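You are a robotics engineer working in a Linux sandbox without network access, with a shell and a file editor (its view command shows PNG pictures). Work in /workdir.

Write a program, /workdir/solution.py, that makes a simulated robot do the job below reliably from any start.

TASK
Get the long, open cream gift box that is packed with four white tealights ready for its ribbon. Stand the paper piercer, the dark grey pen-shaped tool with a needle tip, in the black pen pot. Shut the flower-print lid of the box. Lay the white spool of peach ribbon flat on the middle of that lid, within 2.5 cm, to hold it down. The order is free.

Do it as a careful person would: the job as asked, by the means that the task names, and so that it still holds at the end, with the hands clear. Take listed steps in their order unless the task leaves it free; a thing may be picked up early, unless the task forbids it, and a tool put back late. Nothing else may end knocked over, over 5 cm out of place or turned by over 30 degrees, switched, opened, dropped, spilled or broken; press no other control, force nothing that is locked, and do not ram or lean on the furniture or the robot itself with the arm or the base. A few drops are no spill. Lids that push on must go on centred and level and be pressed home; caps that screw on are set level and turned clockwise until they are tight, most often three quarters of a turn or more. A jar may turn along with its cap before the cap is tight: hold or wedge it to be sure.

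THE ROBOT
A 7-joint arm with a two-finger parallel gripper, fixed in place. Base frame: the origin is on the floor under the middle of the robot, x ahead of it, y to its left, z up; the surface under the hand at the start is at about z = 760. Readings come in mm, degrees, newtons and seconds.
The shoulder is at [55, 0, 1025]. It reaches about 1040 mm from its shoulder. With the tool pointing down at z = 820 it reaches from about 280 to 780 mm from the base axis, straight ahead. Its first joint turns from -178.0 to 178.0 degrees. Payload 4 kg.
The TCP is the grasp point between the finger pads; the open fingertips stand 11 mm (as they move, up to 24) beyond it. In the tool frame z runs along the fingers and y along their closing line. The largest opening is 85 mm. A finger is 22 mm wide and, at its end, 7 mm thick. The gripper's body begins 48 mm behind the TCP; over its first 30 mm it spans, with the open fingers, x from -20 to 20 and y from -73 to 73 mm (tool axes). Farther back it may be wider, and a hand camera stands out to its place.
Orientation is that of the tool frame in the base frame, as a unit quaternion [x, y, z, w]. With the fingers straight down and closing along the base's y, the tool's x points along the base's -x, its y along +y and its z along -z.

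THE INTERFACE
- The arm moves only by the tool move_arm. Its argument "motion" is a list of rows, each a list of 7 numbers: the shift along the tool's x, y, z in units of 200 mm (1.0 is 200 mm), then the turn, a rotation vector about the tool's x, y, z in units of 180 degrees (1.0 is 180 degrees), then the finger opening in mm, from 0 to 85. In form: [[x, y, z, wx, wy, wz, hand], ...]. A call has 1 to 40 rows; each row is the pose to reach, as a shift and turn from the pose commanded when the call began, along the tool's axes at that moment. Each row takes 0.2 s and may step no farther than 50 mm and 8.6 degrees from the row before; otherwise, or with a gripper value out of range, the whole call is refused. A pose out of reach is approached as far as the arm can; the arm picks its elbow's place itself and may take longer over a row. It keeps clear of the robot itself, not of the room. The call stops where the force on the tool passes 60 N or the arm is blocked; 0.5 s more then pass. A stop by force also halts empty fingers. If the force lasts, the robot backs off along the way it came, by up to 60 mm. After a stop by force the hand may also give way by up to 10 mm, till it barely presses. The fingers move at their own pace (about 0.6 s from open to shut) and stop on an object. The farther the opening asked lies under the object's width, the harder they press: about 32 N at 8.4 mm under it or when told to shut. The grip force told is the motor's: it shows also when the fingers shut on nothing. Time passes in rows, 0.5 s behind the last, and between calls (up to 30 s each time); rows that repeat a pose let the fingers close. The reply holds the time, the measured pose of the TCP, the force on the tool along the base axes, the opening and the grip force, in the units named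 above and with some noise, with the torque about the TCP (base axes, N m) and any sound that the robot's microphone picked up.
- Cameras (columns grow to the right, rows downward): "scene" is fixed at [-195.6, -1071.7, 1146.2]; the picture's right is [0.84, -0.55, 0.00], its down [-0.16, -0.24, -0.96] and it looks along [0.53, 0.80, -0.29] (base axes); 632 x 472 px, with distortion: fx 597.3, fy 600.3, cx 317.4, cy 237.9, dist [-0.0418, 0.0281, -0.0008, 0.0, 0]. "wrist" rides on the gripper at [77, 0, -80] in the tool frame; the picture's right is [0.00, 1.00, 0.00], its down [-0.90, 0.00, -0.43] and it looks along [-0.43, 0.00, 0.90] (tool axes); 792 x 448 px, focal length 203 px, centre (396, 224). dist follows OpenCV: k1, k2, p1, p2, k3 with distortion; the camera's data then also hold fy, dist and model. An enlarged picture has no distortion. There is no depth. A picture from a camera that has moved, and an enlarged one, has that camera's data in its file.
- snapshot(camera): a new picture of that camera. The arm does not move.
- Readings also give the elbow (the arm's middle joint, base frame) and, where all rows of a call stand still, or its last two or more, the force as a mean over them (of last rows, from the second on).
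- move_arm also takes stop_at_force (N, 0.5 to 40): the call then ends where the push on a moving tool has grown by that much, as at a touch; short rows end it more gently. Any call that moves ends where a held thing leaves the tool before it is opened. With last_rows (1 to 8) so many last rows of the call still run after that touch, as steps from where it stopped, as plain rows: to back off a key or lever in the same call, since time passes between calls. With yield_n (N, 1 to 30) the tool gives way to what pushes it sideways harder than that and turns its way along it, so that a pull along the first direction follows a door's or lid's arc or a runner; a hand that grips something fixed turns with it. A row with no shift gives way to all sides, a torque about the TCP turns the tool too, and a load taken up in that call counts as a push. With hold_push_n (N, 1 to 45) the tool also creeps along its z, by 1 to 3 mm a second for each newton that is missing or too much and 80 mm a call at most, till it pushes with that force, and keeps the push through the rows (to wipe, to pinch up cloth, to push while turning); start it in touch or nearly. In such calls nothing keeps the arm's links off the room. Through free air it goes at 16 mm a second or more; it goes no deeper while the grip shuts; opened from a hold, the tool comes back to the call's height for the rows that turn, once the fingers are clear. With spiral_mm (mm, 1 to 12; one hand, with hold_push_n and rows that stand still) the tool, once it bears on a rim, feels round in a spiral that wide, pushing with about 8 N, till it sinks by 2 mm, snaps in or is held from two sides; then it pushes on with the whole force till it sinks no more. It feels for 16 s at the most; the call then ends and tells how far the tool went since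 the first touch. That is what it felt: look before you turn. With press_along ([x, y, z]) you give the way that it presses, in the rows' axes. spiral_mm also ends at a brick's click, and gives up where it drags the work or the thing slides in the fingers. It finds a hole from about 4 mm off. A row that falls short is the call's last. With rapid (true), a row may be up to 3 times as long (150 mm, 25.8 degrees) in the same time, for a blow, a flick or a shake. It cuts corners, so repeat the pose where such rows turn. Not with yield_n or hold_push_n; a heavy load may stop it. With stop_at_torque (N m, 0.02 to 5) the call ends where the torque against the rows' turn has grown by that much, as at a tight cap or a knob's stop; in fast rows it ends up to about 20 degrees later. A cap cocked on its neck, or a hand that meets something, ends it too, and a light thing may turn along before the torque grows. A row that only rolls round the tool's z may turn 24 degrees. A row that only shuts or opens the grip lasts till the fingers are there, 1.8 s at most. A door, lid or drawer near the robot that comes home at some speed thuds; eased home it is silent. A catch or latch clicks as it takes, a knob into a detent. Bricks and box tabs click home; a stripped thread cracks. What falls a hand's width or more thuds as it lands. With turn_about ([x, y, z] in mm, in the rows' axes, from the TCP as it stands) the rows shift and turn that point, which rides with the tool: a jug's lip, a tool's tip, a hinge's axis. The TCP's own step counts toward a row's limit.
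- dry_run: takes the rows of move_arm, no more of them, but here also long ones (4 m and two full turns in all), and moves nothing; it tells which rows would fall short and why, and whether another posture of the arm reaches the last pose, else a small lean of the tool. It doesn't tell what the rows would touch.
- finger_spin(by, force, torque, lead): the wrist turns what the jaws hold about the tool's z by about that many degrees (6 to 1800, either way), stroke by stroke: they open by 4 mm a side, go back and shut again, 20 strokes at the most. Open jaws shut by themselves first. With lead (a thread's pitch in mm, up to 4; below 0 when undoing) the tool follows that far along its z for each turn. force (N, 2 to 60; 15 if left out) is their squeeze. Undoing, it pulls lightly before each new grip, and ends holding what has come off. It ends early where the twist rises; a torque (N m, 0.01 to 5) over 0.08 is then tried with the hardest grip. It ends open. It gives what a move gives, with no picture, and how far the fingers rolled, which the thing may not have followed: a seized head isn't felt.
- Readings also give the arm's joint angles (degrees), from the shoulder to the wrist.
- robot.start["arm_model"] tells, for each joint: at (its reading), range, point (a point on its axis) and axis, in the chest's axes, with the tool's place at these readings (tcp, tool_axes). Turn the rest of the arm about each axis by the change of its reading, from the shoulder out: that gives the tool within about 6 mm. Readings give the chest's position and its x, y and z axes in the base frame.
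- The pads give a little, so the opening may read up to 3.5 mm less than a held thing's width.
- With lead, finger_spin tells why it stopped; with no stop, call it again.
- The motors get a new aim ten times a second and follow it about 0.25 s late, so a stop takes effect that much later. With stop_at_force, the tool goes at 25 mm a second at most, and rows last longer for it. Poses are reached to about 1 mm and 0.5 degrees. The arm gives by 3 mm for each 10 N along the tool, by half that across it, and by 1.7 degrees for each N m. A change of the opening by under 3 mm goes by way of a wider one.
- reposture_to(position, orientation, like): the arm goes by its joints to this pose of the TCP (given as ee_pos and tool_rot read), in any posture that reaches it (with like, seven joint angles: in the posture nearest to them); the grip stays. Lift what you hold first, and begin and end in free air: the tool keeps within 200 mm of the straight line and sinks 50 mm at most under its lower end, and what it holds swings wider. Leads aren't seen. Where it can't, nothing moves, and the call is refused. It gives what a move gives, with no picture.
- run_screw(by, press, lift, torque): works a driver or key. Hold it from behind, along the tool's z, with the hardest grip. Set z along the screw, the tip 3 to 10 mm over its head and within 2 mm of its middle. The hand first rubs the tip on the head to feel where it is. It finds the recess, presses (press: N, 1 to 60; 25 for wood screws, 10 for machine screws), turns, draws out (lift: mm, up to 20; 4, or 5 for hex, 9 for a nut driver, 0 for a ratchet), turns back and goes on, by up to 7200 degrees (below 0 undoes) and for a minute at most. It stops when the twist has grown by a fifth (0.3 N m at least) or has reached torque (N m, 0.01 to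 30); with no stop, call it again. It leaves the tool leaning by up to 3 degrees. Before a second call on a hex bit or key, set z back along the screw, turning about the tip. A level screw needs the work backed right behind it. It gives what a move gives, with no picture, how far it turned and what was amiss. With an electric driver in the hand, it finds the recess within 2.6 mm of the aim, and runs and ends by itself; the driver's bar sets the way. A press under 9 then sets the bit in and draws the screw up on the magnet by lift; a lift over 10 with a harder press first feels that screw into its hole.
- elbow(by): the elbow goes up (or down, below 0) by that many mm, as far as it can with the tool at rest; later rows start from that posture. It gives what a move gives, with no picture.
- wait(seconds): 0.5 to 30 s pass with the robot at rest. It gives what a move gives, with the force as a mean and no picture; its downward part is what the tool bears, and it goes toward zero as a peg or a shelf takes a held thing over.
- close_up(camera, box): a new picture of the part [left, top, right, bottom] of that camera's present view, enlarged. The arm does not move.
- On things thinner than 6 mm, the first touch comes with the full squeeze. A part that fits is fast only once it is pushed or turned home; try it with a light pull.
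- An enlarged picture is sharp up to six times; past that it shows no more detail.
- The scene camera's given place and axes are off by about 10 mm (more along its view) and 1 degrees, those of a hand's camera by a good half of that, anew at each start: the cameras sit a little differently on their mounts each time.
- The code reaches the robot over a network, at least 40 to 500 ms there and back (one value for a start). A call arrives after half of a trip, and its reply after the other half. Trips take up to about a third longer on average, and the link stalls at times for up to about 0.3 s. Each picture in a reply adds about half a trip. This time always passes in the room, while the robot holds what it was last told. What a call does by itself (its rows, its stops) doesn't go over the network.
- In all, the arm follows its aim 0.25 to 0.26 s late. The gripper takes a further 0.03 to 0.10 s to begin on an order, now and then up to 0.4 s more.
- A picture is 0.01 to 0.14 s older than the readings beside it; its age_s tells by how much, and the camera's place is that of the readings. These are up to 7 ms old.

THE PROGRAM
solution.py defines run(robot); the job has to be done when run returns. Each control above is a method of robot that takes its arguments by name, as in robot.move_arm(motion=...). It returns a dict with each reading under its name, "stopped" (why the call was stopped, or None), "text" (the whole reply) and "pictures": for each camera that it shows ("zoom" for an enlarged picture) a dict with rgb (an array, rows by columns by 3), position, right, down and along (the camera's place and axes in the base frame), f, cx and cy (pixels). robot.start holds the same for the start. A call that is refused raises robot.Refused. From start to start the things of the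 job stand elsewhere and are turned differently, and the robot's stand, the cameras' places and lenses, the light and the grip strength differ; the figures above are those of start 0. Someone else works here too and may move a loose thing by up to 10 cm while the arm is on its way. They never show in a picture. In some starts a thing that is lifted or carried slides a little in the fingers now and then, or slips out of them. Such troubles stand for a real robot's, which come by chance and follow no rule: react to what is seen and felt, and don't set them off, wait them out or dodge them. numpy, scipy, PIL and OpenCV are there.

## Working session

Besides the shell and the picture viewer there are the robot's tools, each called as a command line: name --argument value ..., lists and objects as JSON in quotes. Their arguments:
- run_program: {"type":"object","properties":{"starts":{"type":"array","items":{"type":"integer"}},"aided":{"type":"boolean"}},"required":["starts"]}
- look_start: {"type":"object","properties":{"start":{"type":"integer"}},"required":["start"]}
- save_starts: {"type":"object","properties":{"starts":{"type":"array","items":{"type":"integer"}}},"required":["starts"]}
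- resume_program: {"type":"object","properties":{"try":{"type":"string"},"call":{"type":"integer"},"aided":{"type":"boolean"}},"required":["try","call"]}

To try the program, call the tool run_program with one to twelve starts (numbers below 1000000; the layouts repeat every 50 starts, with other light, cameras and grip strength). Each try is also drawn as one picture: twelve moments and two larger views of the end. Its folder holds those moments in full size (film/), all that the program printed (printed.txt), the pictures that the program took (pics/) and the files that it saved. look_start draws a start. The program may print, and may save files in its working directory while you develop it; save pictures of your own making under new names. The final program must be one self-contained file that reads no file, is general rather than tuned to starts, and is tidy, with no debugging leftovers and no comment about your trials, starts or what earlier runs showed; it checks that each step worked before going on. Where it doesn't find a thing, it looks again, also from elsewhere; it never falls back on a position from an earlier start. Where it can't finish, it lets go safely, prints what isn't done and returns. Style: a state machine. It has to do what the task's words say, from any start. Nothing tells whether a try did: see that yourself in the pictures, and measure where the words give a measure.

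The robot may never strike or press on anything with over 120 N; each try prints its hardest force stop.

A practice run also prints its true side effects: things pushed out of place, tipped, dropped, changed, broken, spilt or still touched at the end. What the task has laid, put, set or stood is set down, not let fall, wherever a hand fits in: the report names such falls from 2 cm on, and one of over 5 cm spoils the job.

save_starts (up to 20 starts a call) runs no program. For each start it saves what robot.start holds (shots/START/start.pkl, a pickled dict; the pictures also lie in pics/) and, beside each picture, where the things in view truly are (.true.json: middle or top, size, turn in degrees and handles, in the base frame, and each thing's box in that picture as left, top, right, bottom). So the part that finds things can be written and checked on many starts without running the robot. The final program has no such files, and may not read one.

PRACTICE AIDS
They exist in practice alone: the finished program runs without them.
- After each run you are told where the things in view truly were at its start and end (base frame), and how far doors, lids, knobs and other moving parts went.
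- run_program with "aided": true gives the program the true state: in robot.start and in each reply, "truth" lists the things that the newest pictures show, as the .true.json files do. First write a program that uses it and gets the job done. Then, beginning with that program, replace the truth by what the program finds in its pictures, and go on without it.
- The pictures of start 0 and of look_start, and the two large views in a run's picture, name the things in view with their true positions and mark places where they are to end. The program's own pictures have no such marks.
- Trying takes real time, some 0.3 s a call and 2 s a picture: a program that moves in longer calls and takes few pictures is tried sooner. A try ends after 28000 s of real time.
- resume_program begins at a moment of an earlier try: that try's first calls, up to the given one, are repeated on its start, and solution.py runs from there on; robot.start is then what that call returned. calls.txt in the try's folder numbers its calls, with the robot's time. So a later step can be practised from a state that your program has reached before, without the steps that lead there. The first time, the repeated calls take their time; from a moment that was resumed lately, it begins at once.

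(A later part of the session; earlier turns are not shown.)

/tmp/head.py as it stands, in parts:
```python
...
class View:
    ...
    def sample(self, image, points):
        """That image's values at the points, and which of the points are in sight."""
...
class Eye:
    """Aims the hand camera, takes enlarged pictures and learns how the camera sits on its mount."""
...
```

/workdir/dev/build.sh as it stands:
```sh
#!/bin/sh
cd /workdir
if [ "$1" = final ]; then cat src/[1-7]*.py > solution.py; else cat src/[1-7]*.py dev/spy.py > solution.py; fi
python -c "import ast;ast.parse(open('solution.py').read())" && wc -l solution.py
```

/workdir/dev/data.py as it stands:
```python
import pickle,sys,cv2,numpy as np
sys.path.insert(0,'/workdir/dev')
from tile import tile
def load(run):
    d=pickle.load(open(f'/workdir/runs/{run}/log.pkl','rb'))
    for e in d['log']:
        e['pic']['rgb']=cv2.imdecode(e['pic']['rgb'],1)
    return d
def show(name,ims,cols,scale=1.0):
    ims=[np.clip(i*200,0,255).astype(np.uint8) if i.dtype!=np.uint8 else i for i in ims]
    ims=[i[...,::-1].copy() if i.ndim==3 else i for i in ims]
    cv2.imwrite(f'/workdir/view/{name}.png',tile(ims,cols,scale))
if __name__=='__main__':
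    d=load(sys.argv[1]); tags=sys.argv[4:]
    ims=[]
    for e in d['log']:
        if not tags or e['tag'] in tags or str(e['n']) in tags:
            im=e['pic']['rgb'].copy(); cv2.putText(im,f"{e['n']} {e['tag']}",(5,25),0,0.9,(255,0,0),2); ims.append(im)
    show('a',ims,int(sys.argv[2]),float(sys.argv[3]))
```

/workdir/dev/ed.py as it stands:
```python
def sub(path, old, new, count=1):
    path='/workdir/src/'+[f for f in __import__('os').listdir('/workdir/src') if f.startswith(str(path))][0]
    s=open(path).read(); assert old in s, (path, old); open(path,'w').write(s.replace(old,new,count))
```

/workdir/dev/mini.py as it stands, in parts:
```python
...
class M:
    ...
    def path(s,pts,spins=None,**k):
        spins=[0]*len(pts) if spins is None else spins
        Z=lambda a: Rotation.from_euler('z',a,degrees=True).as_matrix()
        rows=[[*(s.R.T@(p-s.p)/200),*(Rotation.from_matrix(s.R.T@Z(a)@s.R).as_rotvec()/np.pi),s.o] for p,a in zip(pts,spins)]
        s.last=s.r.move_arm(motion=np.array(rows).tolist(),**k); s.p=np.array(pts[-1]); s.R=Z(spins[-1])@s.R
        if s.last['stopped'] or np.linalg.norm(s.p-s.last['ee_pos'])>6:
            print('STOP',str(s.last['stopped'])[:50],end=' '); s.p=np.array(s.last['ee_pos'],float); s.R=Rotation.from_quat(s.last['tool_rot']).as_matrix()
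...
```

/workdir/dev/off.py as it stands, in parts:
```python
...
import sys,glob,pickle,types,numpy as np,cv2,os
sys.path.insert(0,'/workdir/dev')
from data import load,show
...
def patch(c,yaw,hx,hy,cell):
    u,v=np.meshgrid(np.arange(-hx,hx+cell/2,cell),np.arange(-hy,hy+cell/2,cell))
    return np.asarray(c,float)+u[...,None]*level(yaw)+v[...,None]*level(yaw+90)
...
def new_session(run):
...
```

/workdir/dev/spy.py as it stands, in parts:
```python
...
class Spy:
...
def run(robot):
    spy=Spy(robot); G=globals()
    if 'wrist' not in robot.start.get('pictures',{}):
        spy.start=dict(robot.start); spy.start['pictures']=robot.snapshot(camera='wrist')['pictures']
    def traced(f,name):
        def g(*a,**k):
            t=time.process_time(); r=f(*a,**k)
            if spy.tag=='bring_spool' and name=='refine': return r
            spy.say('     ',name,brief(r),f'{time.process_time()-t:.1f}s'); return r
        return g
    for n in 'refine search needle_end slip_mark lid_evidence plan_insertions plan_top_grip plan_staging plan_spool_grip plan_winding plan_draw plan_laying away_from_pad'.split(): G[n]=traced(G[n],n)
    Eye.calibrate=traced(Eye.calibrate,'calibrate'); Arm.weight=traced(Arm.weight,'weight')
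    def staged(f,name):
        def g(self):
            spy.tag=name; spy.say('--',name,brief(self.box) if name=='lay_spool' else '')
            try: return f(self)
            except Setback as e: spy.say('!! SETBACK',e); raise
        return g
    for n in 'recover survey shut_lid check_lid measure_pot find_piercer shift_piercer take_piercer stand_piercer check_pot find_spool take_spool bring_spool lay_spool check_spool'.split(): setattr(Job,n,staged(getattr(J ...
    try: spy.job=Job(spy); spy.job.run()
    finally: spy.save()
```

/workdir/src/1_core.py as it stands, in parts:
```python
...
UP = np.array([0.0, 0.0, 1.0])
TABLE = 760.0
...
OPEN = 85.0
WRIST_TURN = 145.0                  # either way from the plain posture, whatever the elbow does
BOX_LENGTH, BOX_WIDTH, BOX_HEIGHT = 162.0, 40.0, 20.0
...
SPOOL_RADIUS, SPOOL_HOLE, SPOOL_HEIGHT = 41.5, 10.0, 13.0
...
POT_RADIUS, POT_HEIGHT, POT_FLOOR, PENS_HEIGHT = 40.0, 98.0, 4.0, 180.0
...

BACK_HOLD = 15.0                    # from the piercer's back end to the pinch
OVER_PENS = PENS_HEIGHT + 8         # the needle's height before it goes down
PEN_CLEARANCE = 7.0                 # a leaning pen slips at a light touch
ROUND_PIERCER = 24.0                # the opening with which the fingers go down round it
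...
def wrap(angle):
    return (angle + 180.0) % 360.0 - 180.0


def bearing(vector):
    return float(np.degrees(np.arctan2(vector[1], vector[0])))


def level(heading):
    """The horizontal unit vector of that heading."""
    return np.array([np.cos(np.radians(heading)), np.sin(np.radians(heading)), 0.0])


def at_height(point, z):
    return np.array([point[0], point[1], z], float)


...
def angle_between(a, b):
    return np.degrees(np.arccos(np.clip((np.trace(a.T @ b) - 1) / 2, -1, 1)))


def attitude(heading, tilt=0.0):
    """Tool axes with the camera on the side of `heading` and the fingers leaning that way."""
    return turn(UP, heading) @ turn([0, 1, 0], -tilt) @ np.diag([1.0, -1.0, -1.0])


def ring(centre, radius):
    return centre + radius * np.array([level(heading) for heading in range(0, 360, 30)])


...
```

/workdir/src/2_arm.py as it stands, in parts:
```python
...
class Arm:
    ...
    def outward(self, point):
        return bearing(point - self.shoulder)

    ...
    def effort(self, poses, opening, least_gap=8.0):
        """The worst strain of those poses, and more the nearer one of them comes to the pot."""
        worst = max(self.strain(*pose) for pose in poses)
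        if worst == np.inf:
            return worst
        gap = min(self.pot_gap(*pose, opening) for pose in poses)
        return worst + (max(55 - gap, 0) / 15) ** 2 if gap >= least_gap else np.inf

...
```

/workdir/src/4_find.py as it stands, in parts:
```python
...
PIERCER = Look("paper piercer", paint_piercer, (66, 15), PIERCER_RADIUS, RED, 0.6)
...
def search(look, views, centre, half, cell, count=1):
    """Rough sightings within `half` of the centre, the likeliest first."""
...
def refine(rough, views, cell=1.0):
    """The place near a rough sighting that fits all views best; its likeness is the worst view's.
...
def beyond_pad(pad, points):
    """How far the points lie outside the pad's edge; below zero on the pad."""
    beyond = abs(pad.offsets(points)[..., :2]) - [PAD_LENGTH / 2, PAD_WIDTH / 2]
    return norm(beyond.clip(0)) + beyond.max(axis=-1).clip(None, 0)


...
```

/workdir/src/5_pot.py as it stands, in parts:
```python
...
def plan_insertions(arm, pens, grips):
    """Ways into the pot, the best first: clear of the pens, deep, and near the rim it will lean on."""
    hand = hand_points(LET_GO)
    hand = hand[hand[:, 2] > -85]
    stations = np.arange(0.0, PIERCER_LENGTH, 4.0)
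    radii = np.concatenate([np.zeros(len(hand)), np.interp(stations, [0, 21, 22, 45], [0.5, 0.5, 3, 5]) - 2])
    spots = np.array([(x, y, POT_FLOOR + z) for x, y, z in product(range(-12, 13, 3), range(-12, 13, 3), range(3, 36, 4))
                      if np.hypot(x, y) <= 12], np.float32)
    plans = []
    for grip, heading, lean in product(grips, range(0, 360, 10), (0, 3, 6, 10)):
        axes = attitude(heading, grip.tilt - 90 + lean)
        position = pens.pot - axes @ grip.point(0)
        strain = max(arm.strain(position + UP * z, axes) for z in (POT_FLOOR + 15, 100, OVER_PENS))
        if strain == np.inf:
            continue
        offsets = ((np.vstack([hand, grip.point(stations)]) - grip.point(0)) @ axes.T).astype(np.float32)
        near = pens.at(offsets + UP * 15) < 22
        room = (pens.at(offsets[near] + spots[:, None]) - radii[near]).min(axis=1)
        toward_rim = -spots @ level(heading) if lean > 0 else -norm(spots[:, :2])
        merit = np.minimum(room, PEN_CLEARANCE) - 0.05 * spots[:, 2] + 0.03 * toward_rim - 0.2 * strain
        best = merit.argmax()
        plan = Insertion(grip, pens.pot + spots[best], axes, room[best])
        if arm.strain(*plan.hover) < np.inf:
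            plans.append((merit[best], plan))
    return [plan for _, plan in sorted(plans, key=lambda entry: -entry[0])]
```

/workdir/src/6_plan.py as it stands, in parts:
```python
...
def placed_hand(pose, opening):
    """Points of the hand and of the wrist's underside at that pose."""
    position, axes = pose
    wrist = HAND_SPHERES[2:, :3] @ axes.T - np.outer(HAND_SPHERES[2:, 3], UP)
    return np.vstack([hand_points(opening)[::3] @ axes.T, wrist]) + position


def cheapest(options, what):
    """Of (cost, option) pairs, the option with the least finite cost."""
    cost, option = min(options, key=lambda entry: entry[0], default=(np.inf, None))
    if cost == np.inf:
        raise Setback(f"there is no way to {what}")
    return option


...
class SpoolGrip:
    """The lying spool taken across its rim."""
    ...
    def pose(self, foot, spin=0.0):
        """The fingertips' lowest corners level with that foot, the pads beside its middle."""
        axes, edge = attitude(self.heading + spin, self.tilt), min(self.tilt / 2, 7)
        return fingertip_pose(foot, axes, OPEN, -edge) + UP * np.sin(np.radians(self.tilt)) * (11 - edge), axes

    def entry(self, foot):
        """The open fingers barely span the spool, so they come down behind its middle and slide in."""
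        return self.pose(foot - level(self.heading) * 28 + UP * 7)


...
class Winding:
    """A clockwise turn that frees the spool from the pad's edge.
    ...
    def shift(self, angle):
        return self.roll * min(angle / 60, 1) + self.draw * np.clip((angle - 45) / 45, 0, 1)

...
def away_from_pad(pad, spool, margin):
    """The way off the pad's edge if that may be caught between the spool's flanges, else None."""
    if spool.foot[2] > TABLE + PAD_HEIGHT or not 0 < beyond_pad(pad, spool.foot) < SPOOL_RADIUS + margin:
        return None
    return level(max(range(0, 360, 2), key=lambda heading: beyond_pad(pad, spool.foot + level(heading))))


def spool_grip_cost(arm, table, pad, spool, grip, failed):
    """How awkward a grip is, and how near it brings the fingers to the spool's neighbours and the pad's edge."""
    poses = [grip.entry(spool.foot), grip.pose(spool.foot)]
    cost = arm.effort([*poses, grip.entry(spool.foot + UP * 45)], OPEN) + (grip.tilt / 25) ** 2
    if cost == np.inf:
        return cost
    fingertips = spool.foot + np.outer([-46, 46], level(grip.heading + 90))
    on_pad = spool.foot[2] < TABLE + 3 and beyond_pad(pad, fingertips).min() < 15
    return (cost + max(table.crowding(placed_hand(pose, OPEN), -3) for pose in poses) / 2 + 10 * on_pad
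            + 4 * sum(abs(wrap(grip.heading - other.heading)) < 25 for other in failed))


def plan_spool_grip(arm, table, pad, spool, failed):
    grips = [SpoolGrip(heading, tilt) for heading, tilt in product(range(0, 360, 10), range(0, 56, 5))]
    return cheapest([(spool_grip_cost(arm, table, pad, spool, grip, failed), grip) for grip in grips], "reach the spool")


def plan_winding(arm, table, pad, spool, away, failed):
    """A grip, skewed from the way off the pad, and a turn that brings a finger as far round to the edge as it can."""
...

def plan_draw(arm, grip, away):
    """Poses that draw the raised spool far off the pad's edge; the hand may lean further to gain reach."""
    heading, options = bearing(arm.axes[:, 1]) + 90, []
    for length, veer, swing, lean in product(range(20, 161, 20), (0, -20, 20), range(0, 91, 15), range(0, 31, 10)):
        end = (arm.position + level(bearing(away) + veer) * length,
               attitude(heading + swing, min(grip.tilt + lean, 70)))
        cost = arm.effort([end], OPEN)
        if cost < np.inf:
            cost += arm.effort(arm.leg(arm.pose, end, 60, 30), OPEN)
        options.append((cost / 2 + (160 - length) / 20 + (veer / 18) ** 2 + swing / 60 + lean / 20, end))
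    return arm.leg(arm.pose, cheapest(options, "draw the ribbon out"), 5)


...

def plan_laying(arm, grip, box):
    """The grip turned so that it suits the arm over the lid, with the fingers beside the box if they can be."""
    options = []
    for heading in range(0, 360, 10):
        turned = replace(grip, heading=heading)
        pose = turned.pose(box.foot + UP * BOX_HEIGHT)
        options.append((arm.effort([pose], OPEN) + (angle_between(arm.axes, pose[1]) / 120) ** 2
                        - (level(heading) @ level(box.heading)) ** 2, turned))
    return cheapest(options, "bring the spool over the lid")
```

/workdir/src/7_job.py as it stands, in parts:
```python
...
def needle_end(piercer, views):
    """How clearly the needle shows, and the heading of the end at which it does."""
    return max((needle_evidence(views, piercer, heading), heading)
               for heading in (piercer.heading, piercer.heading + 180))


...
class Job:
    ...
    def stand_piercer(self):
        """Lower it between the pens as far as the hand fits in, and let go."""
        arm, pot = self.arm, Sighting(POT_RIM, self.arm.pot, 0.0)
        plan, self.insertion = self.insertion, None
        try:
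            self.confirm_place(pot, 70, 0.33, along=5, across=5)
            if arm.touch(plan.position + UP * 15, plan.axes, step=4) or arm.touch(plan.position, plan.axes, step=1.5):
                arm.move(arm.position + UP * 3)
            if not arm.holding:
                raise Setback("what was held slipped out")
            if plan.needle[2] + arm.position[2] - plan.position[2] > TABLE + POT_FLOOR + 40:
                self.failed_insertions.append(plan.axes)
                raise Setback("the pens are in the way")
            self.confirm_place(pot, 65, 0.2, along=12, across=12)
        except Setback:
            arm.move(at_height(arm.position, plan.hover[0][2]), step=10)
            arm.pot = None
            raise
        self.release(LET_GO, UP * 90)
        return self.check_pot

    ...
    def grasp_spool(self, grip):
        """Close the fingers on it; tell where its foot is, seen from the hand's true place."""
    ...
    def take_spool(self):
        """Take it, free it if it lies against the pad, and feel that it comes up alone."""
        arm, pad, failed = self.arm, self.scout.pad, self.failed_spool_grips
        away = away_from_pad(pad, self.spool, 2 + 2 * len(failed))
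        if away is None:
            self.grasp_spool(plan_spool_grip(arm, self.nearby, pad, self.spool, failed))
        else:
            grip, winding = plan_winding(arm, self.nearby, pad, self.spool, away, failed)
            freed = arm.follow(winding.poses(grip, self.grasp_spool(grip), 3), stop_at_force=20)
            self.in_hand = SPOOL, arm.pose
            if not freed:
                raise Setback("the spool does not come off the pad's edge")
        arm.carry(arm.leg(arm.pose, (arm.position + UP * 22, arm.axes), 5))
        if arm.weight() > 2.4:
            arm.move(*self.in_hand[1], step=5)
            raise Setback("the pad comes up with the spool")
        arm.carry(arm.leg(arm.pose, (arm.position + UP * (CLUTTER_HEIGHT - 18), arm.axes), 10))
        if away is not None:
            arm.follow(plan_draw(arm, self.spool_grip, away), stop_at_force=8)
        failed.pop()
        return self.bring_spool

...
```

View /workdir/view/a.png

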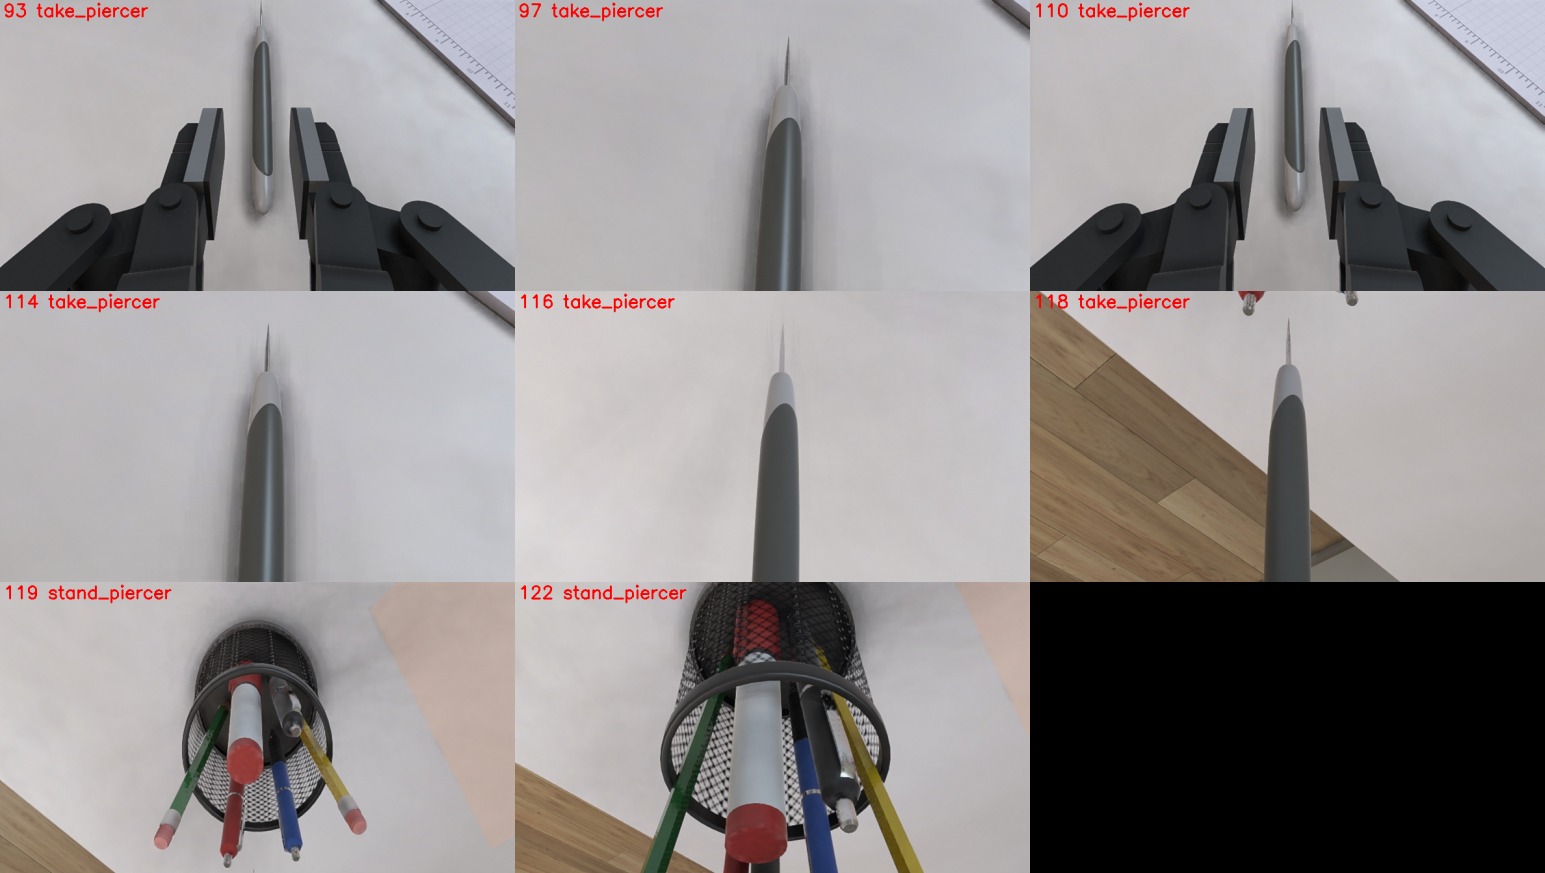

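```bash
cd /workdir && python - <<'E'
import glob,re,collections
T=collections.defaultdict(lambda: collections.defaultdict(list))
for f in sorted(glob.glob('runs/*/trace.txt')):
    run=f.split('/')[1]; s=int(run.split('start')[1])
    if int(run[:3])<12: continue
    for m in re.finditer(r'^-- (take_piercer|shift_piercer|take_spool|bring_spool|lay_spool).*?(?=^-- |\Z)',open(f).read(),re.S|re.M):
        b=m.group(0); k=m.group(1)
        w=[float(x) for x in re.findall(r' w ([\d.]+)',b) if 7<float(x)<13]
        bad='X' if 'slipped out' in b else 's' if 'has slid' in b else ''
        if k=='take_piercer' and w: T[s]['back'].append(f'{w[0]}{bad}')
        elif k=='shift_piercer' and w: T[s]['top'].append(bad or '.')
        elif bad: T[s]['spool'].append(bad)
for s in sorted(T): print(s,'top',''.join(T[s]['top']),'spool',''.join(T[s]['spool']),'back',' '.join(T[s]['back']))
E
```

```text
0 top .. spool  back 9.5X 9.6
1 top . spool  back 9.6
2 top . spool  back 9.8
3 top . spool  back 9.7
4 top .. spool  back 9.0 10.1
5 top ... spool  back 9.2 8.7 8.7
7 top ... spool  back 9.9 9.3 9.7
8 top . spool  back 9.2
9 top ... spool  back 10.2 9.0 9.2
13 top ....X... spool  back 9.1X 9.2X 9.0X 9.1 9.4 9.5X 9.4X 8.7X 9.5X 9.5
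17 top . spool  back 9.1
18 top .. spool  back 9.0X 9.6X 9.1
19 top . spool  back 9.8X 9.5
21 top .. spool  back 9.0X 9.2X 9.4
22 top . spool  back 10.2
23 top . spool  back 9.4
```

```bash
cd /workdir && cat > /tmp/t11.py <<'E'
import sys; sys.path.insert(0,'/workdir/dev')
from off import *
ims=[]
for run,n in (('036_start19',110),('036_start17',None),('036_start22',None)):
    d,arm,eye,views=new_session(run); v=views(n)[0] if n else views('take_piercer')[0]
    c=np.array(v.e['ee_pos']); r=search(PIERCER,[v],at_height(c,760),60,2.0)[0]; s=refine(r,[v]); s.heading=needle_end(s,[v])[1]
    P=patch(s.foot+UP*5-level(s.heading)*25,s.heading,35,10,0.05); im,_=v.sample(v.colour,P); im=np.clip(im*230,0,255).astype(np.uint8).copy()
    for k in range(0,60,5):
        x=int((35+25-55.5+k)/0.05); cv2.line(im,(x,0),(x,60),(255,0,0),1); cv2.putText(im,str(k),(x+2,50),0,0.7,(255,0,0),1)
    for y in (100,300): cv2.line(im,(0,y),(1400,y),(0,200,0),1)
    ims.append(im)
show('a',ims,1,1.0)
E
OMP_NUM_THREADS=1 python /tmp/t11.py
```

```text
(no output)
```

View /workdir/view/a.png

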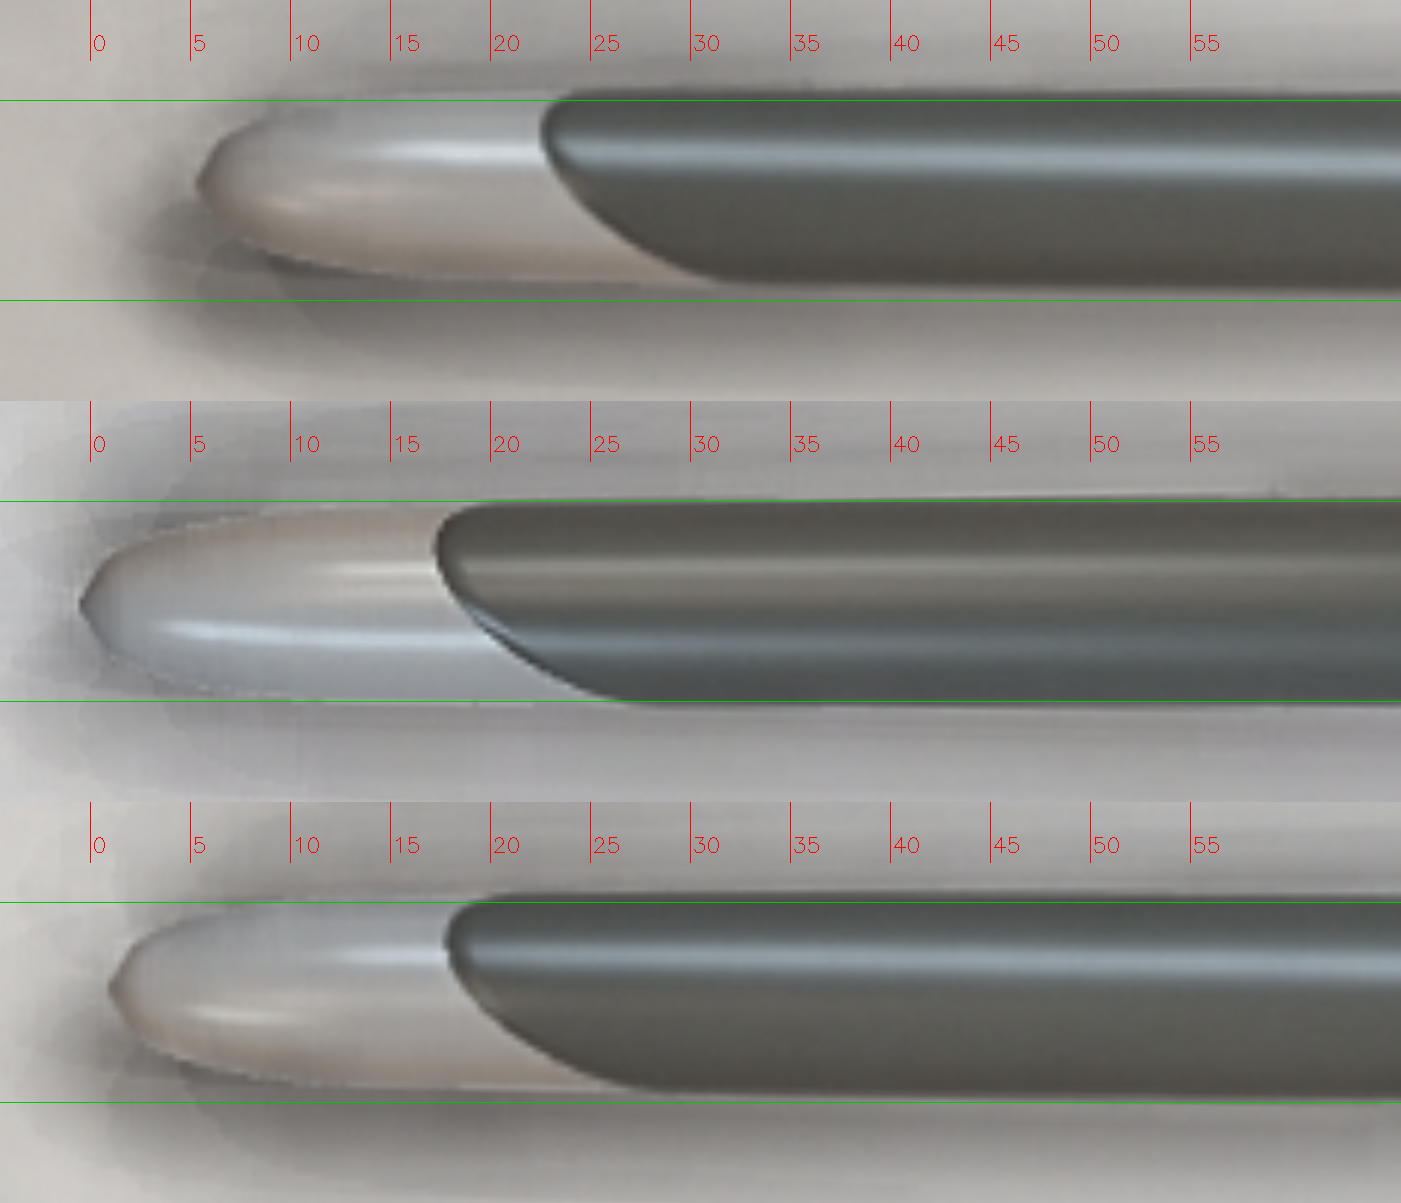

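```bash
cd /workdir && for r in runs/029_start9 runs/029_start7 runs/033* runs/035* runs/036*; do echo -n "$r "; sed -n '/-- check_spool/,$p' $r/trace.txt | grep -E 'refine <(ribbon|gift box/box_ends)' | head -2 | awk '{printf "%s %s %s %s | ",$4,$5,$6,$8}'; echo; done; cat > /tmp/e.py <<'E'
import sys; sys.path.insert(0,'/workdir/dev')
from ed import sub
sub(1,'BACK_HOLD = 15.0                    # from the piercer\'s back end to the pinch','BACK_HOLD = 22.0                    # from the piercer\'s back end to the pinch, past its rounded tail')
sub(1,'PEN_CLEARANCE =','NEEDLE_GAP = 44.0                   # the most that it may be left over the pot\'s floor\nPEN_CLEARANCE =')
sub(5,'''range(-12, 13, 3), range(3, 36, 4))
                      if np.hypot(x, y) <= 12], np.float32)''','''range(-12, 13, 3), gaps)
                      if np.hypot(x, y) <= 12], np.float32)''')
sub(5,'''    spots = np.array([(x, y''','''    gaps = np.arange(NEEDLE_GAP - 3, 0, -4)
    spots = np.array([(x, y''')
sub(7,'TABLE + POT_FLOOR + 40:','TABLE + POT_FLOOR + NEEDLE_GAP + 2:')
s=open('/workdir/src/6_plan.py').read()
a=s.index('def spool_grip_cost('); b=s.index('def plan_draw(')
s=s[:a]+'''class SpoolPlanner:
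    """Chooses how to take the spool, given what lies round it and where it has to go."""
    TILTS = range(0, 56, 5)

    def __init__(self, arm, table, pad, spool, box, failed):
        self.arm, self.table, self.pad, self.foot, self.failed = arm, table, pad, spool.foot, failed
        self.laying_costs = {tilt: min(cost for cost, _ in layings(arm, tilt, box)) for tilt in self.TILTS}

    def crowding(self, poses):
        return max(self.table.crowding(placed_hand(pose, OPEN), -3) for pose in poses)

    def grip_cost(self, grip):
        """How awkward a grip is, and how near it brings the fingers to the spool's neighbours and the pad's edge."""
        poses = [grip.entry(self.foot), grip.pose(self.foot)]
        cost = (self.arm.effort([*poses, grip.entry(self.foot + UP * 45)], OPEN)
                + self.laying_costs[grip.tilt] + (grip.tilt / 25) ** 2)
        if cost == np.inf:
            return cost
        fingertips = self.foot + np.outer([-46, 46], level(grip.heading + 90))
        on_pad = self.foot[2] < TABLE + 3 and beyond_pad(self.pad, fingertips).min() < 15
        return (cost + self.crowding(poses) / 2 + 10 * on_pad
                + 4 * sum(abs(wrap(grip.heading - other.heading)) < 25 for other in self.failed))

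    def plain_grip(self):
        grips = [SpoolGrip(heading, tilt) for heading, tilt in product(range(0, 360, 10), self.TILTS)]
        return cheapest([(self.grip_cost(grip), grip) for grip in grips], "reach the spool")

    def grip_and_winding(self, away):
        """A grip, skewed from the way off the pad, and a turn that brings a finger far round to the edge."""
        options = []
        for side, skew, tilt in product((0, 180), (18, 0, -18, 50, 90), self.TILTS):
            grip = SpoolGrip(bearing(away) + side + skew, tilt)
            grip_cost = self.grip_cost(grip)
            longest = wrap(grip.heading - self.arm.outward(self.foot)) + WRIST_TURN
            for end, roll, draw in product((120, 100, 80, 70, 62, 56, 50, 40), (25, 12, 0), (8, 0)):
                winding = Winding(skew + end, np.cross(away, UP) * roll, away * draw)
                cost = grip_cost if winding.sweep < longest else np.inf
                if cost < np.inf:
                    cost += self.arm.effort(winding.poses(grip, self.foot, 90), OPEN)
                if cost < np.inf:
                    cost += (self.crowding(winding.poses(grip, self.foot, 20))
                             + self.table.crowding(ring(self.foot + winding.shift(90), SPOOL_RADIUS), -3)) / 3
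                    cost += (140 - winding.sweep) / 20 + max(70 - end, 0) / 3 + (25 - roll) / 20 + (8 - draw) / 30
                options.append((cost, (grip, winding)))
        return cheapest(options, "free the spool from the pad")


'''+s[b:]
a=s.index('def plan_laying(')
s=s[:a]+'''def plan_laying(arm, grip, box):
    return cheapest([(cost + (angle_between(arm.axes, attitude(turned.heading, turned.tilt)) / 120) ** 2, turned)
                     for cost, turned in layings(arm, grip.tilt, box)], "bring the spool over the lid")
'''
s=s.replace('class SpoolPlanner:','''def layings(arm, tilt, box):
    """Grips of that tilt over the lid, and their costs; the fingers had best be beside the box."""
    for heading in range(0, 360, 10):
        grip = SpoolGrip(heading, tilt)
        yield (arm.effort([grip.pose(box.foot + UP * BOX_HEIGHT)], OPEN, 0)
               - (level(heading) @ level(box.heading)) ** 2), grip


class SpoolPlanner:''')
open('/workdir/src/6_plan.py','w').write(s)
sub(7,'''        away = away_from_pad(pad, self.spool, 2 + 2 * len(failed))
        if away is None:
            self.grasp_spool(plan_spool_grip(arm, self.nearby, pad, self.spool, failed))
        else:
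            grip, winding = plan_winding(arm, self.nearby, pad, self.spool, away, failed)
''','''        planner = SpoolPlanner(arm, self.nearby, pad, self.spool, self.box, failed)
        away = away_from_pad(pad, self.spool, 2 + 2 * len(failed))
        if away is None:
            self.grasp_spool(planner.plain_grip())
        else:
            grip, winding = planner.grip_and_winding(away)
''')
s=open('/workdir/dev/spy.py').read()
s=s.replace('plan_spool_grip plan_winding ','').replace("    Eye.calibrate=","    SpoolPlanner.plain_grip=traced(SpoolPlanner.plain_grip,'plan_spool_grip'); SpoolPlanner.grip_and_winding=traced(SpoolPlanner.grip_and_winding,'plan_winding')\n    Eye.calibrate=")
open('/workdir/dev/spy.py','w').write(s)
E
python /tmp/e.py; sh dev/build.sh
```

```text
runs/029_start9 [492.1, -274.6, 794.2] L0.75> | [485.8, -285.7, 763.0] L0.51> | 
runs/029_start7 [316.7, -567.5, 787.3] L0.91> | [317.5, -569.6, 764.3] L0.69> | 
runs/033_start13 [335.9, -500.8, 788.0] L0.76> | [335.1, -499.5, 762.9] L0.68> | 
runs/033_start5 [342.8, -482.5, 785.8] L0.82> | [340.7, -483.2, 762.4] L0.67> | 
runs/033_start7 [321.8, -575.1, 787.9] L0.90> | [322.8, -572.7, 764.9] L0.69> | 
runs/033_start9 [633.8, -203.5, 785.8] L0.76> | [632.6, -203.8, 762.7] L0.67> | 
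runs/035_start13 [332.5, -504.2, 785.2] L0.44> | [331.2, -505.3, 764.1] L0.52> | 
runs/036_start13 
runs/036_start17 [305.8, -606.0, 788.0] L0.90> | [304.8, -605.2, 765.3] L0.69> | 
runs/036_start18 [594.3, -109.7, 788.8] L0.92> | [592.6, -111.7, 766.8] L0.69> | 
runs/036_start19 [587.5, -110.3, 781.7] L0.86> | [589.9, -112.5, 758.0] L0.64> | 
runs/036_start21 [643.1, -160.9, 784.4] L0.91> | [642.1, -162.0, 761.6] L0.69> | 
runs/036_start22 [640.7, -211.5, 786.0] L0.91> | [641.5, -211.7, 762.7] L0.66> | 
1703 solution.py
```

run_program --starts '[13,18,21,24,25,26]'

```text
start 13: the program ran to its end; ended at 737 s after 340 calls; force stops 0; side effects: none; picture: runs/037_start13/film.png
truly, at the start (base frame, mm): paper piercer middle [365.0, -600.0, 772.0], turned -109.0 degrees; pen pot top [214.0, -444.0, 764.0], turned -13.0 degrees; flowered gift box lid middle [360.0, -512.0, 808.0], turned to 110.0 degrees (shut 0.0, open 135.0); peach ribbon spool middle [515.0, -438.0, 767.0], turned 54.0 degrees; pencil middle [235.0, -420.0, 849.0], turned -132.0 degrees; pen middle [206.0, -417.0, 835.0], turned -77.0 degrees; pen middle [241.0, -451.0, 835.0], turned 169.0 degrees; pencil middle [192.0, -468.0, 849.0], turned 49.0 degrees; pen middle [223.0, -471.0, 835.0], turned 107.0 degrees; marker pen middle [198.0, -438.0, 831.0], turned 94.0 degrees; pen pot middle [214.0, -444.0, 809.0], turned -13.0 degrees; tealight middle [371.0, -450.0, 776.0], turned -135.0 degrees; tealight middle [349.0, -481.0, 775.0], turned -68.0 degrees; flowered gift box middle [339.0, -497.0, 776.0], turned -124.0 degrees; tealight middle [328.0, -513.0, 775.0], turned -1.0 degrees; tealight middle [307.0, -544.0, 775.0], turned 66.0 degrees
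truly, at the end (base frame, mm): paper piercer middle [236.0, -439.0, 829.0], turned 8.0 degrees; pen pot top [214.0, -444.0, 764.0], turned -13.0 degrees; flowered gift box lid middle [324.0, -497.0, 784.0], turned to -0.0 degrees (shut 0.0, open 135.0); peach ribbon spool middle [327.0, -505.0, 792.0], turned -33.0 degrees; pencil middle [235.0, -420.0, 849.0], turned -132.0 degrees; pen middle [241.0, -451.0, 835.0], turned 169.0 degrees; pen middle [206.0, -417.0, 835.0], turned -77.0 degrees; pencil middle [192.0, -468.0, 849.0], turned 50.0 degrees; pen middle [223.0, -471.0, 835.0], turned 107.0 degrees; marker pen middle [198.0, -438.0, 831.0], turned 94.0 degrees; pen pot middle [214.0, -444.0, 809.0], turned -13.0 degrees; ribbon middle [323.0, -501.0, 799.0], its own corners [[298.0, -524.0, 798.0], [298.0, -524.0, 788.0], [334.0, -543.0, 801.0], [335.0, -540.0, 809.0]], 35% lying open; flowered gift box middle [326.0, -498.0, 774.0], turned -124.0 degrees; grid pad middle [320.0, -619.0, 762.0], turned -135.0 degrees; bead pot lid middle [578.0, -496.0, 784.0], turned -135.0 degrees; bone folder middle [215.0, -667.0, 768.0], turned 165.0 degrees
truly, parts that move: flowered gift box lid turns from 0 (shut) to 135 (open) degrees: 110 at the start, -0 to 110 on the way, -0 at the end; press crank turns from 0 (shut) to 360 (open) degrees: -0 at the start, -0 to -0 on the way, -0 at the end; punch lever turns from 0 (shut) to 20 (open) degrees: -0 at the start, -0 to -0 on the way, -0 at the end
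While standing the piercer in the pot: what was held slipped out.
While standing the piercer in the pot: what was held slipped out.
While standing the piercer in the pot: what was held slipped out.
While standing the piercer in the pot: what was held slipped out.
While standing the piercer in the pot: what was held slipped out.
While standing the piercer in the pot: what was held slipped out.
While standing the piercer in the pot: what was held slipped out.
The box is ready for its ribbon.

start 18: the program ran to its end; ended at 355 s after 135 calls; force stops 0; side effects: none; picture: runs/037_start18/film.png
truly, at the start (base frame, mm): paper piercer middle [682.0, -166.0, 770.0], turned -64.0 degrees; pen pot top [370.0, -498.0, 764.0], turned 24.0 degrees; flowered gift box lid middle [617.0, -107.0, 806.0], turned to 110.0 degrees (shut 0.0, open 135.0); peach ribbon spool middle [720.0, -60.0, 771.0], turned -90.0 degrees; tealight middle [580.0, -56.0, 773.0], turned -90.0 degrees; tealight middle [588.0, -93.0, 773.0], turned -23.0 degrees; flowered gift box middle [591.0, -112.0, 774.0], turned -79.0 degrees; chipboard tag middle [565.0, 200.0, 761.0], turned -82.0 degrees; tealight middle [595.0, -131.0, 773.0], turned 44.0 degrees; tealight middle [602.0, -168.0, 773.0], turned 111.0 degrees; chipboard tag middle [640.0, 210.0, 761.0], turned -96.0 degrees; ribbon middle [718.0, -61.0, 771.0], its own corners [[689.0, -46.0, 776.0], [689.0, -46.0, 767.0], [699.0, -91.0, 767.0], [698.0, -91.0, 776.0]], 14% lying open; bead pot lid middle [760.0, 57.0, 784.0], turned -90.0 degrees; bead pot middle [763.0, 57.0, 773.0], turned -90.0 degrees; chipboard tag middle [715.0, 190.0, 761.0], turned -78.0 degrees
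truly, at the end (base frame, mm): paper piercer middle [381.0, -478.0, 828.0], turned 86.0 degrees; pen pot top [370.0, -498.0, 764.0], turned 24.0 degrees; flowered gift box lid middle [589.0, -113.0, 784.0], turned to -0.0 degrees (shut 0.0, open 135.0); peach ribbon spool middle [593.0, -110.0, 791.0], turned -20.0 degrees; ribbon middle [592.0, -113.0, 791.0], its own corners [[569.0, -135.0, 796.0], [569.0, -135.0, 787.0], [615.0, -140.0, 787.0], [614.0, -141.0, 796.0]], 14% lying open; flowered gift box middle [591.0, -112.0, 774.0], turned -79.0 degrees; grid pad middle [670.0, -198.0, 762.0], turned -90.0 degrees; bone folder middle [629.0, -307.0, 768.0], turned -148.0 degrees; finished gift middle [746.0, -242.0, 782.0], turned -132.0 degrees; bead pot lid middle [760.0, 57.0, 784.0], turned -90.0 degrees; bead pot middle [763.0, 57.0, 773.0], turned -90.0 degrees; chipboard tag middle [565.0, 200.0, 761.0], turned -82.0 degrees; pencil middle [373.0, -466.0, 849.0], turned -94.0 degrees
truly, parts that move: flowered gift box lid turns from 0 (shut) to 135 (open) degrees: 110 at the start, -0 to 110 on the way, -0 at the end; green gift box lid turns from 0 (shut) to 135 (open) degrees: -0 at the start, -0 to -0 on the way, -0 at the end
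The box is ready for its ribbon.

start 21: the program ran to its end; ended at 311 s after 139 calls; force stops 0; side effects: none; picture: runs/037_start21/film.png
truly, at the start (base frame, mm): paper piercer middle [732.0, -216.0, 770.0], turned -64.0 degrees; pen pot top [380.0, -501.0, 764.0], turned -96.0 degrees; flowered gift box lid middle [667.0, -157.0, 806.0], turned to 110.0 degrees (shut 0.0, open 135.0); peach ribbon spool middle [824.0, -114.0, 771.0], turned -4.0 degrees; pencil middle [354.0, -483.0, 849.0], turned -34.0 degrees; marker pen middle [384.0, -485.0, 831.0], turned 10.0 degrees; pen middle [406.0, -490.0, 835.0], turned -160.0 degrees; pen middle [354.0, -514.0, 835.0], turned 24.0 degrees; pencil middle [406.0, -520.0, 849.0], turned 145.0 degrees; pen middle [376.0, -529.0, 835.0], turned 86.0 degrees; pen pot middle [380.0, -501.0, 809.0], turned -96.0 degrees; tealight middle [652.0, -218.0, 773.0], turned 111.0 degrees; tealight middle [645.0, -181.0, 773.0], turned 44.0 degrees; bone folder middle [679.0, -357.0, 768.0], turned -148.0 degrees; flowered gift box middle [641.0, -162.0, 774.0], turned -79.0 degrees; tealight middle [637.0, -143.0, 773.0], turned -23.0 degrees
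truly, at the end (base frame, mm): paper piercer middle [367.0, -522.0, 829.0], turned -96.0 degrees; pen pot top [380.0, -501.0, 764.0], turned -96.0 degrees; flowered gift box lid middle [639.0, -163.0, 784.0], turned to -0.0 degrees (shut 0.0, open 135.0); peach ribbon spool middle [641.0, -161.0, 791.0], turned -34.0 degrees; ribbon middle [641.0, -162.0, 791.0], its own corners [[612.0, -179.0, 796.0], [612.0, -179.0, 787.0], [654.0, -195.0, 787.0], [654.0, -196.0, 796.0]], 15% lying open; flowered gift box middle [641.0, -162.0, 774.0], turned -79.0 degrees; grid pad middle [720.0, -248.0, 762.0], turned -90.0 degrees; bone folder middle [679.0, -357.0, 768.0], turned -148.0 degrees; pencil middle [354.0, -483.0, 849.0], turned -34.0 degrees; pen middle [406.0, -490.0, 835.0], turned -160.0 degrees; marker pen middle [384.0, -485.0, 831.0], turned 10.0 degrees; pencil middle [406.0, -520.0, 849.0], turned 145.0 degrees; chipboard tag middle [615.0, 150.0, 761.0], turned -82.0 degrees
truly, parts that move: flowered gift box lid turns from 0 (shut) to 135 (open) degrees: 110 at the start, -0 to 110 on the way, -0 at the end; green gift box lid turns from 0 (shut) to 135 (open) degrees: -0 at the start, -0 to -0 on the way, -0 at the end
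While standing the piercer in the pot: what was held slipped out.
The box is ready for its ribbon.

start 24: the program ran to its end; ended at 323 s after 148 calls; force stops 0; side effects: none; picture: runs/037_start24/film.png
truly, at the start (base frame, mm): paper piercer middle [682.0, -266.0, 770.0], turned -64.0 degrees; pen pot top [407.0, -653.0, 764.0], turned -135.0 degrees; flowered gift box lid middle [617.0, -207.0, 806.0], turned to 110.0 degrees (shut 0.0, open 135.0); peach ribbon spool middle [720.0, -160.0, 771.0], turned -90.0 degrees; tealight middle [595.0, -231.0, 773.0], turned 44.0 degrees; tealight middle [602.0, -268.0, 773.0], turned 111.0 degrees; flowered gift box middle [591.0, -212.0, 774.0], turned -79.0 degrees; tealight middle [588.0, -193.0, 773.0], turned -23.0 degrees; tealight middle [580.0, -156.0, 773.0], turned -90.0 degrees; pencil middle [398.0, -622.0, 849.0], turned -73.0 degrees; bone folder middle [629.0, -406.0, 768.0], turned -148.0 degrees; pen middle [379.0, -647.0, 835.0], turned -15.0 degrees; grid pad middle [670.0, -298.0, 762.0], turned -90.0 degrees; marker pen middle [420.0, -643.0, 831.0], turned -29.0 degrees; pen middle [434.0, -661.0, 835.0], turned 161.0 degrees; pen middle [386.0, -672.0, 835.0], turned 47.0 degrees
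truly, at the end (base frame, mm): paper piercer middle [402.0, -655.0, 819.0], turned -101.0 degrees; pen pot top [407.0, -653.0, 764.0], turned -135.0 degrees; flowered gift box lid middle [589.0, -213.0, 784.0], turned to -0.0 degrees (shut 0.0, open 135.0); peach ribbon spool middle [590.0, -209.0, 791.0], turned -133.0 degrees; ribbon middle [589.0, -207.0, 791.0], its own corners [[576.0, -177.0, 796.0], [576.0, -177.0, 787.0], [554.0, -217.0, 787.0], [553.0, -216.0, 796.0]], 15% lying open; flowered gift box middle [591.0, -212.0, 774.0], turned -79.0 degrees; grid pad middle [670.0, -298.0, 762.0], turned -90.0 degrees; bone folder middle [629.0, -406.0, 768.0], turned -148.0 degrees; chipboard tag middle [565.0, 100.0, 761.0], turned -82.0 degrees; bead pot lid middle [760.0, -42.0, 784.0], turned -90.0 degrees; bead pot middle [763.0, -42.0, 773.0], turned -90.0 degrees; finished gift middle [746.0, -342.0, 782.0], turned -132.0 degrees; chipboard tag middle [640.0, 110.0, 761.0], turned -96.0 degrees
truly, parts that move: flowered gift box lid turns from 0 (shut) to 135 (open) degrees: 110 at the start, -0 to 110 on the way, -0 at the end; green gift box lid turns from 0 (shut) to 135 (open) degrees: -0 at the start, -0 to -0 on the way, -0 at the end
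While standing the piercer in the pot: what was held slipped out.
The box is ready for its ribbon.

start 25: the program ran to its end; ended at 762 s after 339 calls; force stops 0; side effects: pen pot pencil2 was pushed out of place; picture: runs/037_start25/film.png
truly, at the start (base frame, mm): paper piercer middle [401.0, -706.0, 770.0], turned -109.0 degrees; pen pot top [188.0, -580.0, 764.0], turned -48.0 degrees; flowered gift box lid middle [396.0, -618.0, 806.0], turned to 110.0 degrees (shut 0.0, open 135.0); peach ribbon spool middle [502.0, -658.0, 771.0], turned -135.0 degrees; pen middle [198.0, -553.0, 835.0], turned -112.0 degrees; pencil middle [219.0, -573.0, 849.0], turned -167.0 degrees; marker pen middle [179.0, -566.0, 831.0], turned 59.0 degrees; pencil middle [157.0, -587.0, 849.0], turned 14.0 degrees; pen middle [206.0, -601.0, 835.0], turned 134.0 degrees; pen middle [181.0, -607.0, 835.0], turned 72.0 degrees; pen pot middle [188.0, -580.0, 809.0], turned -48.0 degrees; tealight middle [406.0, -556.0, 773.0], turned -135.0 degrees; tealight middle [385.0, -587.0, 773.0], turned -68.0 degrees; flowered gift box middle [374.0, -603.0, 774.0], turned -124.0 degrees; tealight middle [364.0, -619.0, 773.0], turned -1.0 degrees; tealight middle [342.0, -650.0, 773.0], turned 66.0 degrees
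truly, at the end (base frame, mm): paper piercer middle [198.0, -582.0, 819.0], turned -92.0 degrees; pen pot top [188.0, -580.0, 764.0], turned -48.0 degrees; flowered gift box lid middle [372.0, -602.0, 784.0], turned to -0.0 degrees (shut 0.0, open 135.0); peach ribbon spool middle [375.0, -603.0, 791.0], turned -175.0 degrees; pen middle [185.0, -553.0, 834.0], turned -34.0 degrees; marker pen middle [178.0, -567.0, 832.0], turned 46.0 degrees; pencil middle [157.0, -587.0, 849.0], turned 15.0 degrees; pencil middle [178.0, -593.0, 835.0], turned 27.0 degrees; pen middle [188.0, -605.0, 833.0], turned 42.0 degrees; pen middle [176.0, -604.0, 835.0], turned 36.0 degrees; pen pot middle [188.0, -580.0, 809.0], turned -48.0 degrees; ribbon middle [375.0, -601.0, 791.0], its own corners [[386.0, -571.0, 796.0], [386.0, -571.0, 787.0], [343.0, -585.0, 787.0], [343.0, -584.0, 796.0]], 15% lying open; flowered gift box middle [374.0, -603.0, 774.0], turned -124.0 degrees; chipboard tag middle [576.0, -364.0, 761.0], turned -127.0 degrees
truly, parts that move: flowered gift box lid turns from 0 (shut) to 135 (open) degrees: 110 at the start, -0 to 110 on the way, -0 at the end; green gift box lid turns from 0 (shut) to 135 (open) degrees: -0 at the start, -0 to -0 on the way, -0 at the end
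While standing the piercer in the pot: the paper piercer was not found.
While standing the piercer in the pot: the paper piercer was not found.
While standing the piercer in the pot: the paper piercer was not found.
The box is ready for its ribbon.

start 26: the program ran to its end; ended at 950 s after 461 calls; force stops 0; side effects: none; picture: runs/037_start26/film.png
truly, at the start (base frame, mm): paper piercer middle [401.0, -635.0, 770.0], turned -109.0 degrees; pen pot top [98.0, -584.0, 764.0], turned 143.0 degrees; flowered gift box lid middle [396.0, -547.0, 806.0], turned to 110.0 degrees (shut 0.0, open 135.0); peach ribbon spool middle [502.0, -587.0, 771.0], turned -135.0 degrees; pen middle [76.0, -567.0, 835.0], turned -35.0 degrees; pencil middle [68.0, -597.0, 849.0], turned 24.0 degrees; pen middle [100.0, -555.0, 835.0], turned -97.0 degrees; pencil middle [127.0, -571.0, 849.0], turned -154.0 degrees; pen middle [94.0, -612.0, 835.0], turned 79.0 degrees; marker pen middle [110.0, -596.0, 831.0], turned -110.0 degrees; pen pot middle [98.0, -584.0, 809.0], turned 143.0 degrees; bone folder middle [264.0, -697.0, 768.0], turned 167.0 degrees
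truly, at the end (base frame, mm): paper piercer middle [73.0, -585.0, 830.0], turned -165.0 degrees; pen pot top [98.0, -584.0, 764.0], turned 143.0 degrees; flowered gift box lid middle [373.0, -531.0, 784.0], turned to -0.0 degrees (shut 0.0, open 135.0); peach ribbon spool middle [374.0, -533.0, 791.0], turned -174.0 degrees; pencil middle [127.0, -571.0, 849.0], turned -154.0 degrees; pen middle [100.0, -555.0, 835.0], turned -97.0 degrees; ribbon middle [373.0, -531.0, 791.0], its own corners [[385.0, -501.0, 796.0], [385.0, -501.0, 787.0], [341.0, -515.0, 787.0], [341.0, -515.0, 796.0]], 14% lying open; pen middle [76.0, -567.0, 835.0], turned -35.0 degrees; marker pen middle [110.0, -596.0, 831.0], turned -110.0 degrees; flowered gift box middle [374.0, -533.0, 774.0], turned -124.0 degrees; pencil middle [68.0, -597.0, 849.0], turned 24.0 degrees; pen middle [94.0, -612.0, 835.0], turned 79.0 degrees; pen pot middle [98.0, -584.0, 809.0], turned 143.0 degrees; grid pad middle [369.0, -649.0, 762.0], turned -135.0 degrees; bone folder middle [264.0, -697.0, 768.0], turned 167.0 degrees
truly, parts that move: flowered gift box lid turns from 0 (shut) to 135 (open) degrees: 110 at the start, -0 to 110 on the way, -0 at the end; top desk pedestal drawer slides from 0 (shut) to 455 (open) mm: 0 at the start, 0 to 0 on the way, 0 at the end; green gift box lid turns from 0 (shut) to 135 (open) degrees: -0 at the start, -0 to -0 on the way, -0 at the end
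While standing the piercer in the pot: the paper piercer was not found.
While standing the piercer in the pot: the paper piercer was not found.
While standing the piercer in the pot: the paper piercer was not found.
While standing the piercer in the pot: what was held slipped out.
While standing the piercer in the pot: the paper piercer is no longer where it was.
While standing the piercer in the pot: the arm did not get to its aim.
While standing the piercer in the pot: the arm did not get to its aim.
While standing the piercer in the pot: what was held slipped out.
While standing the piercer in the pot: the piercer has slid in the fingers.
While standing the piercer in the pot: the piercer has slid in the fingers.
The box is ready for its ribbon.
```

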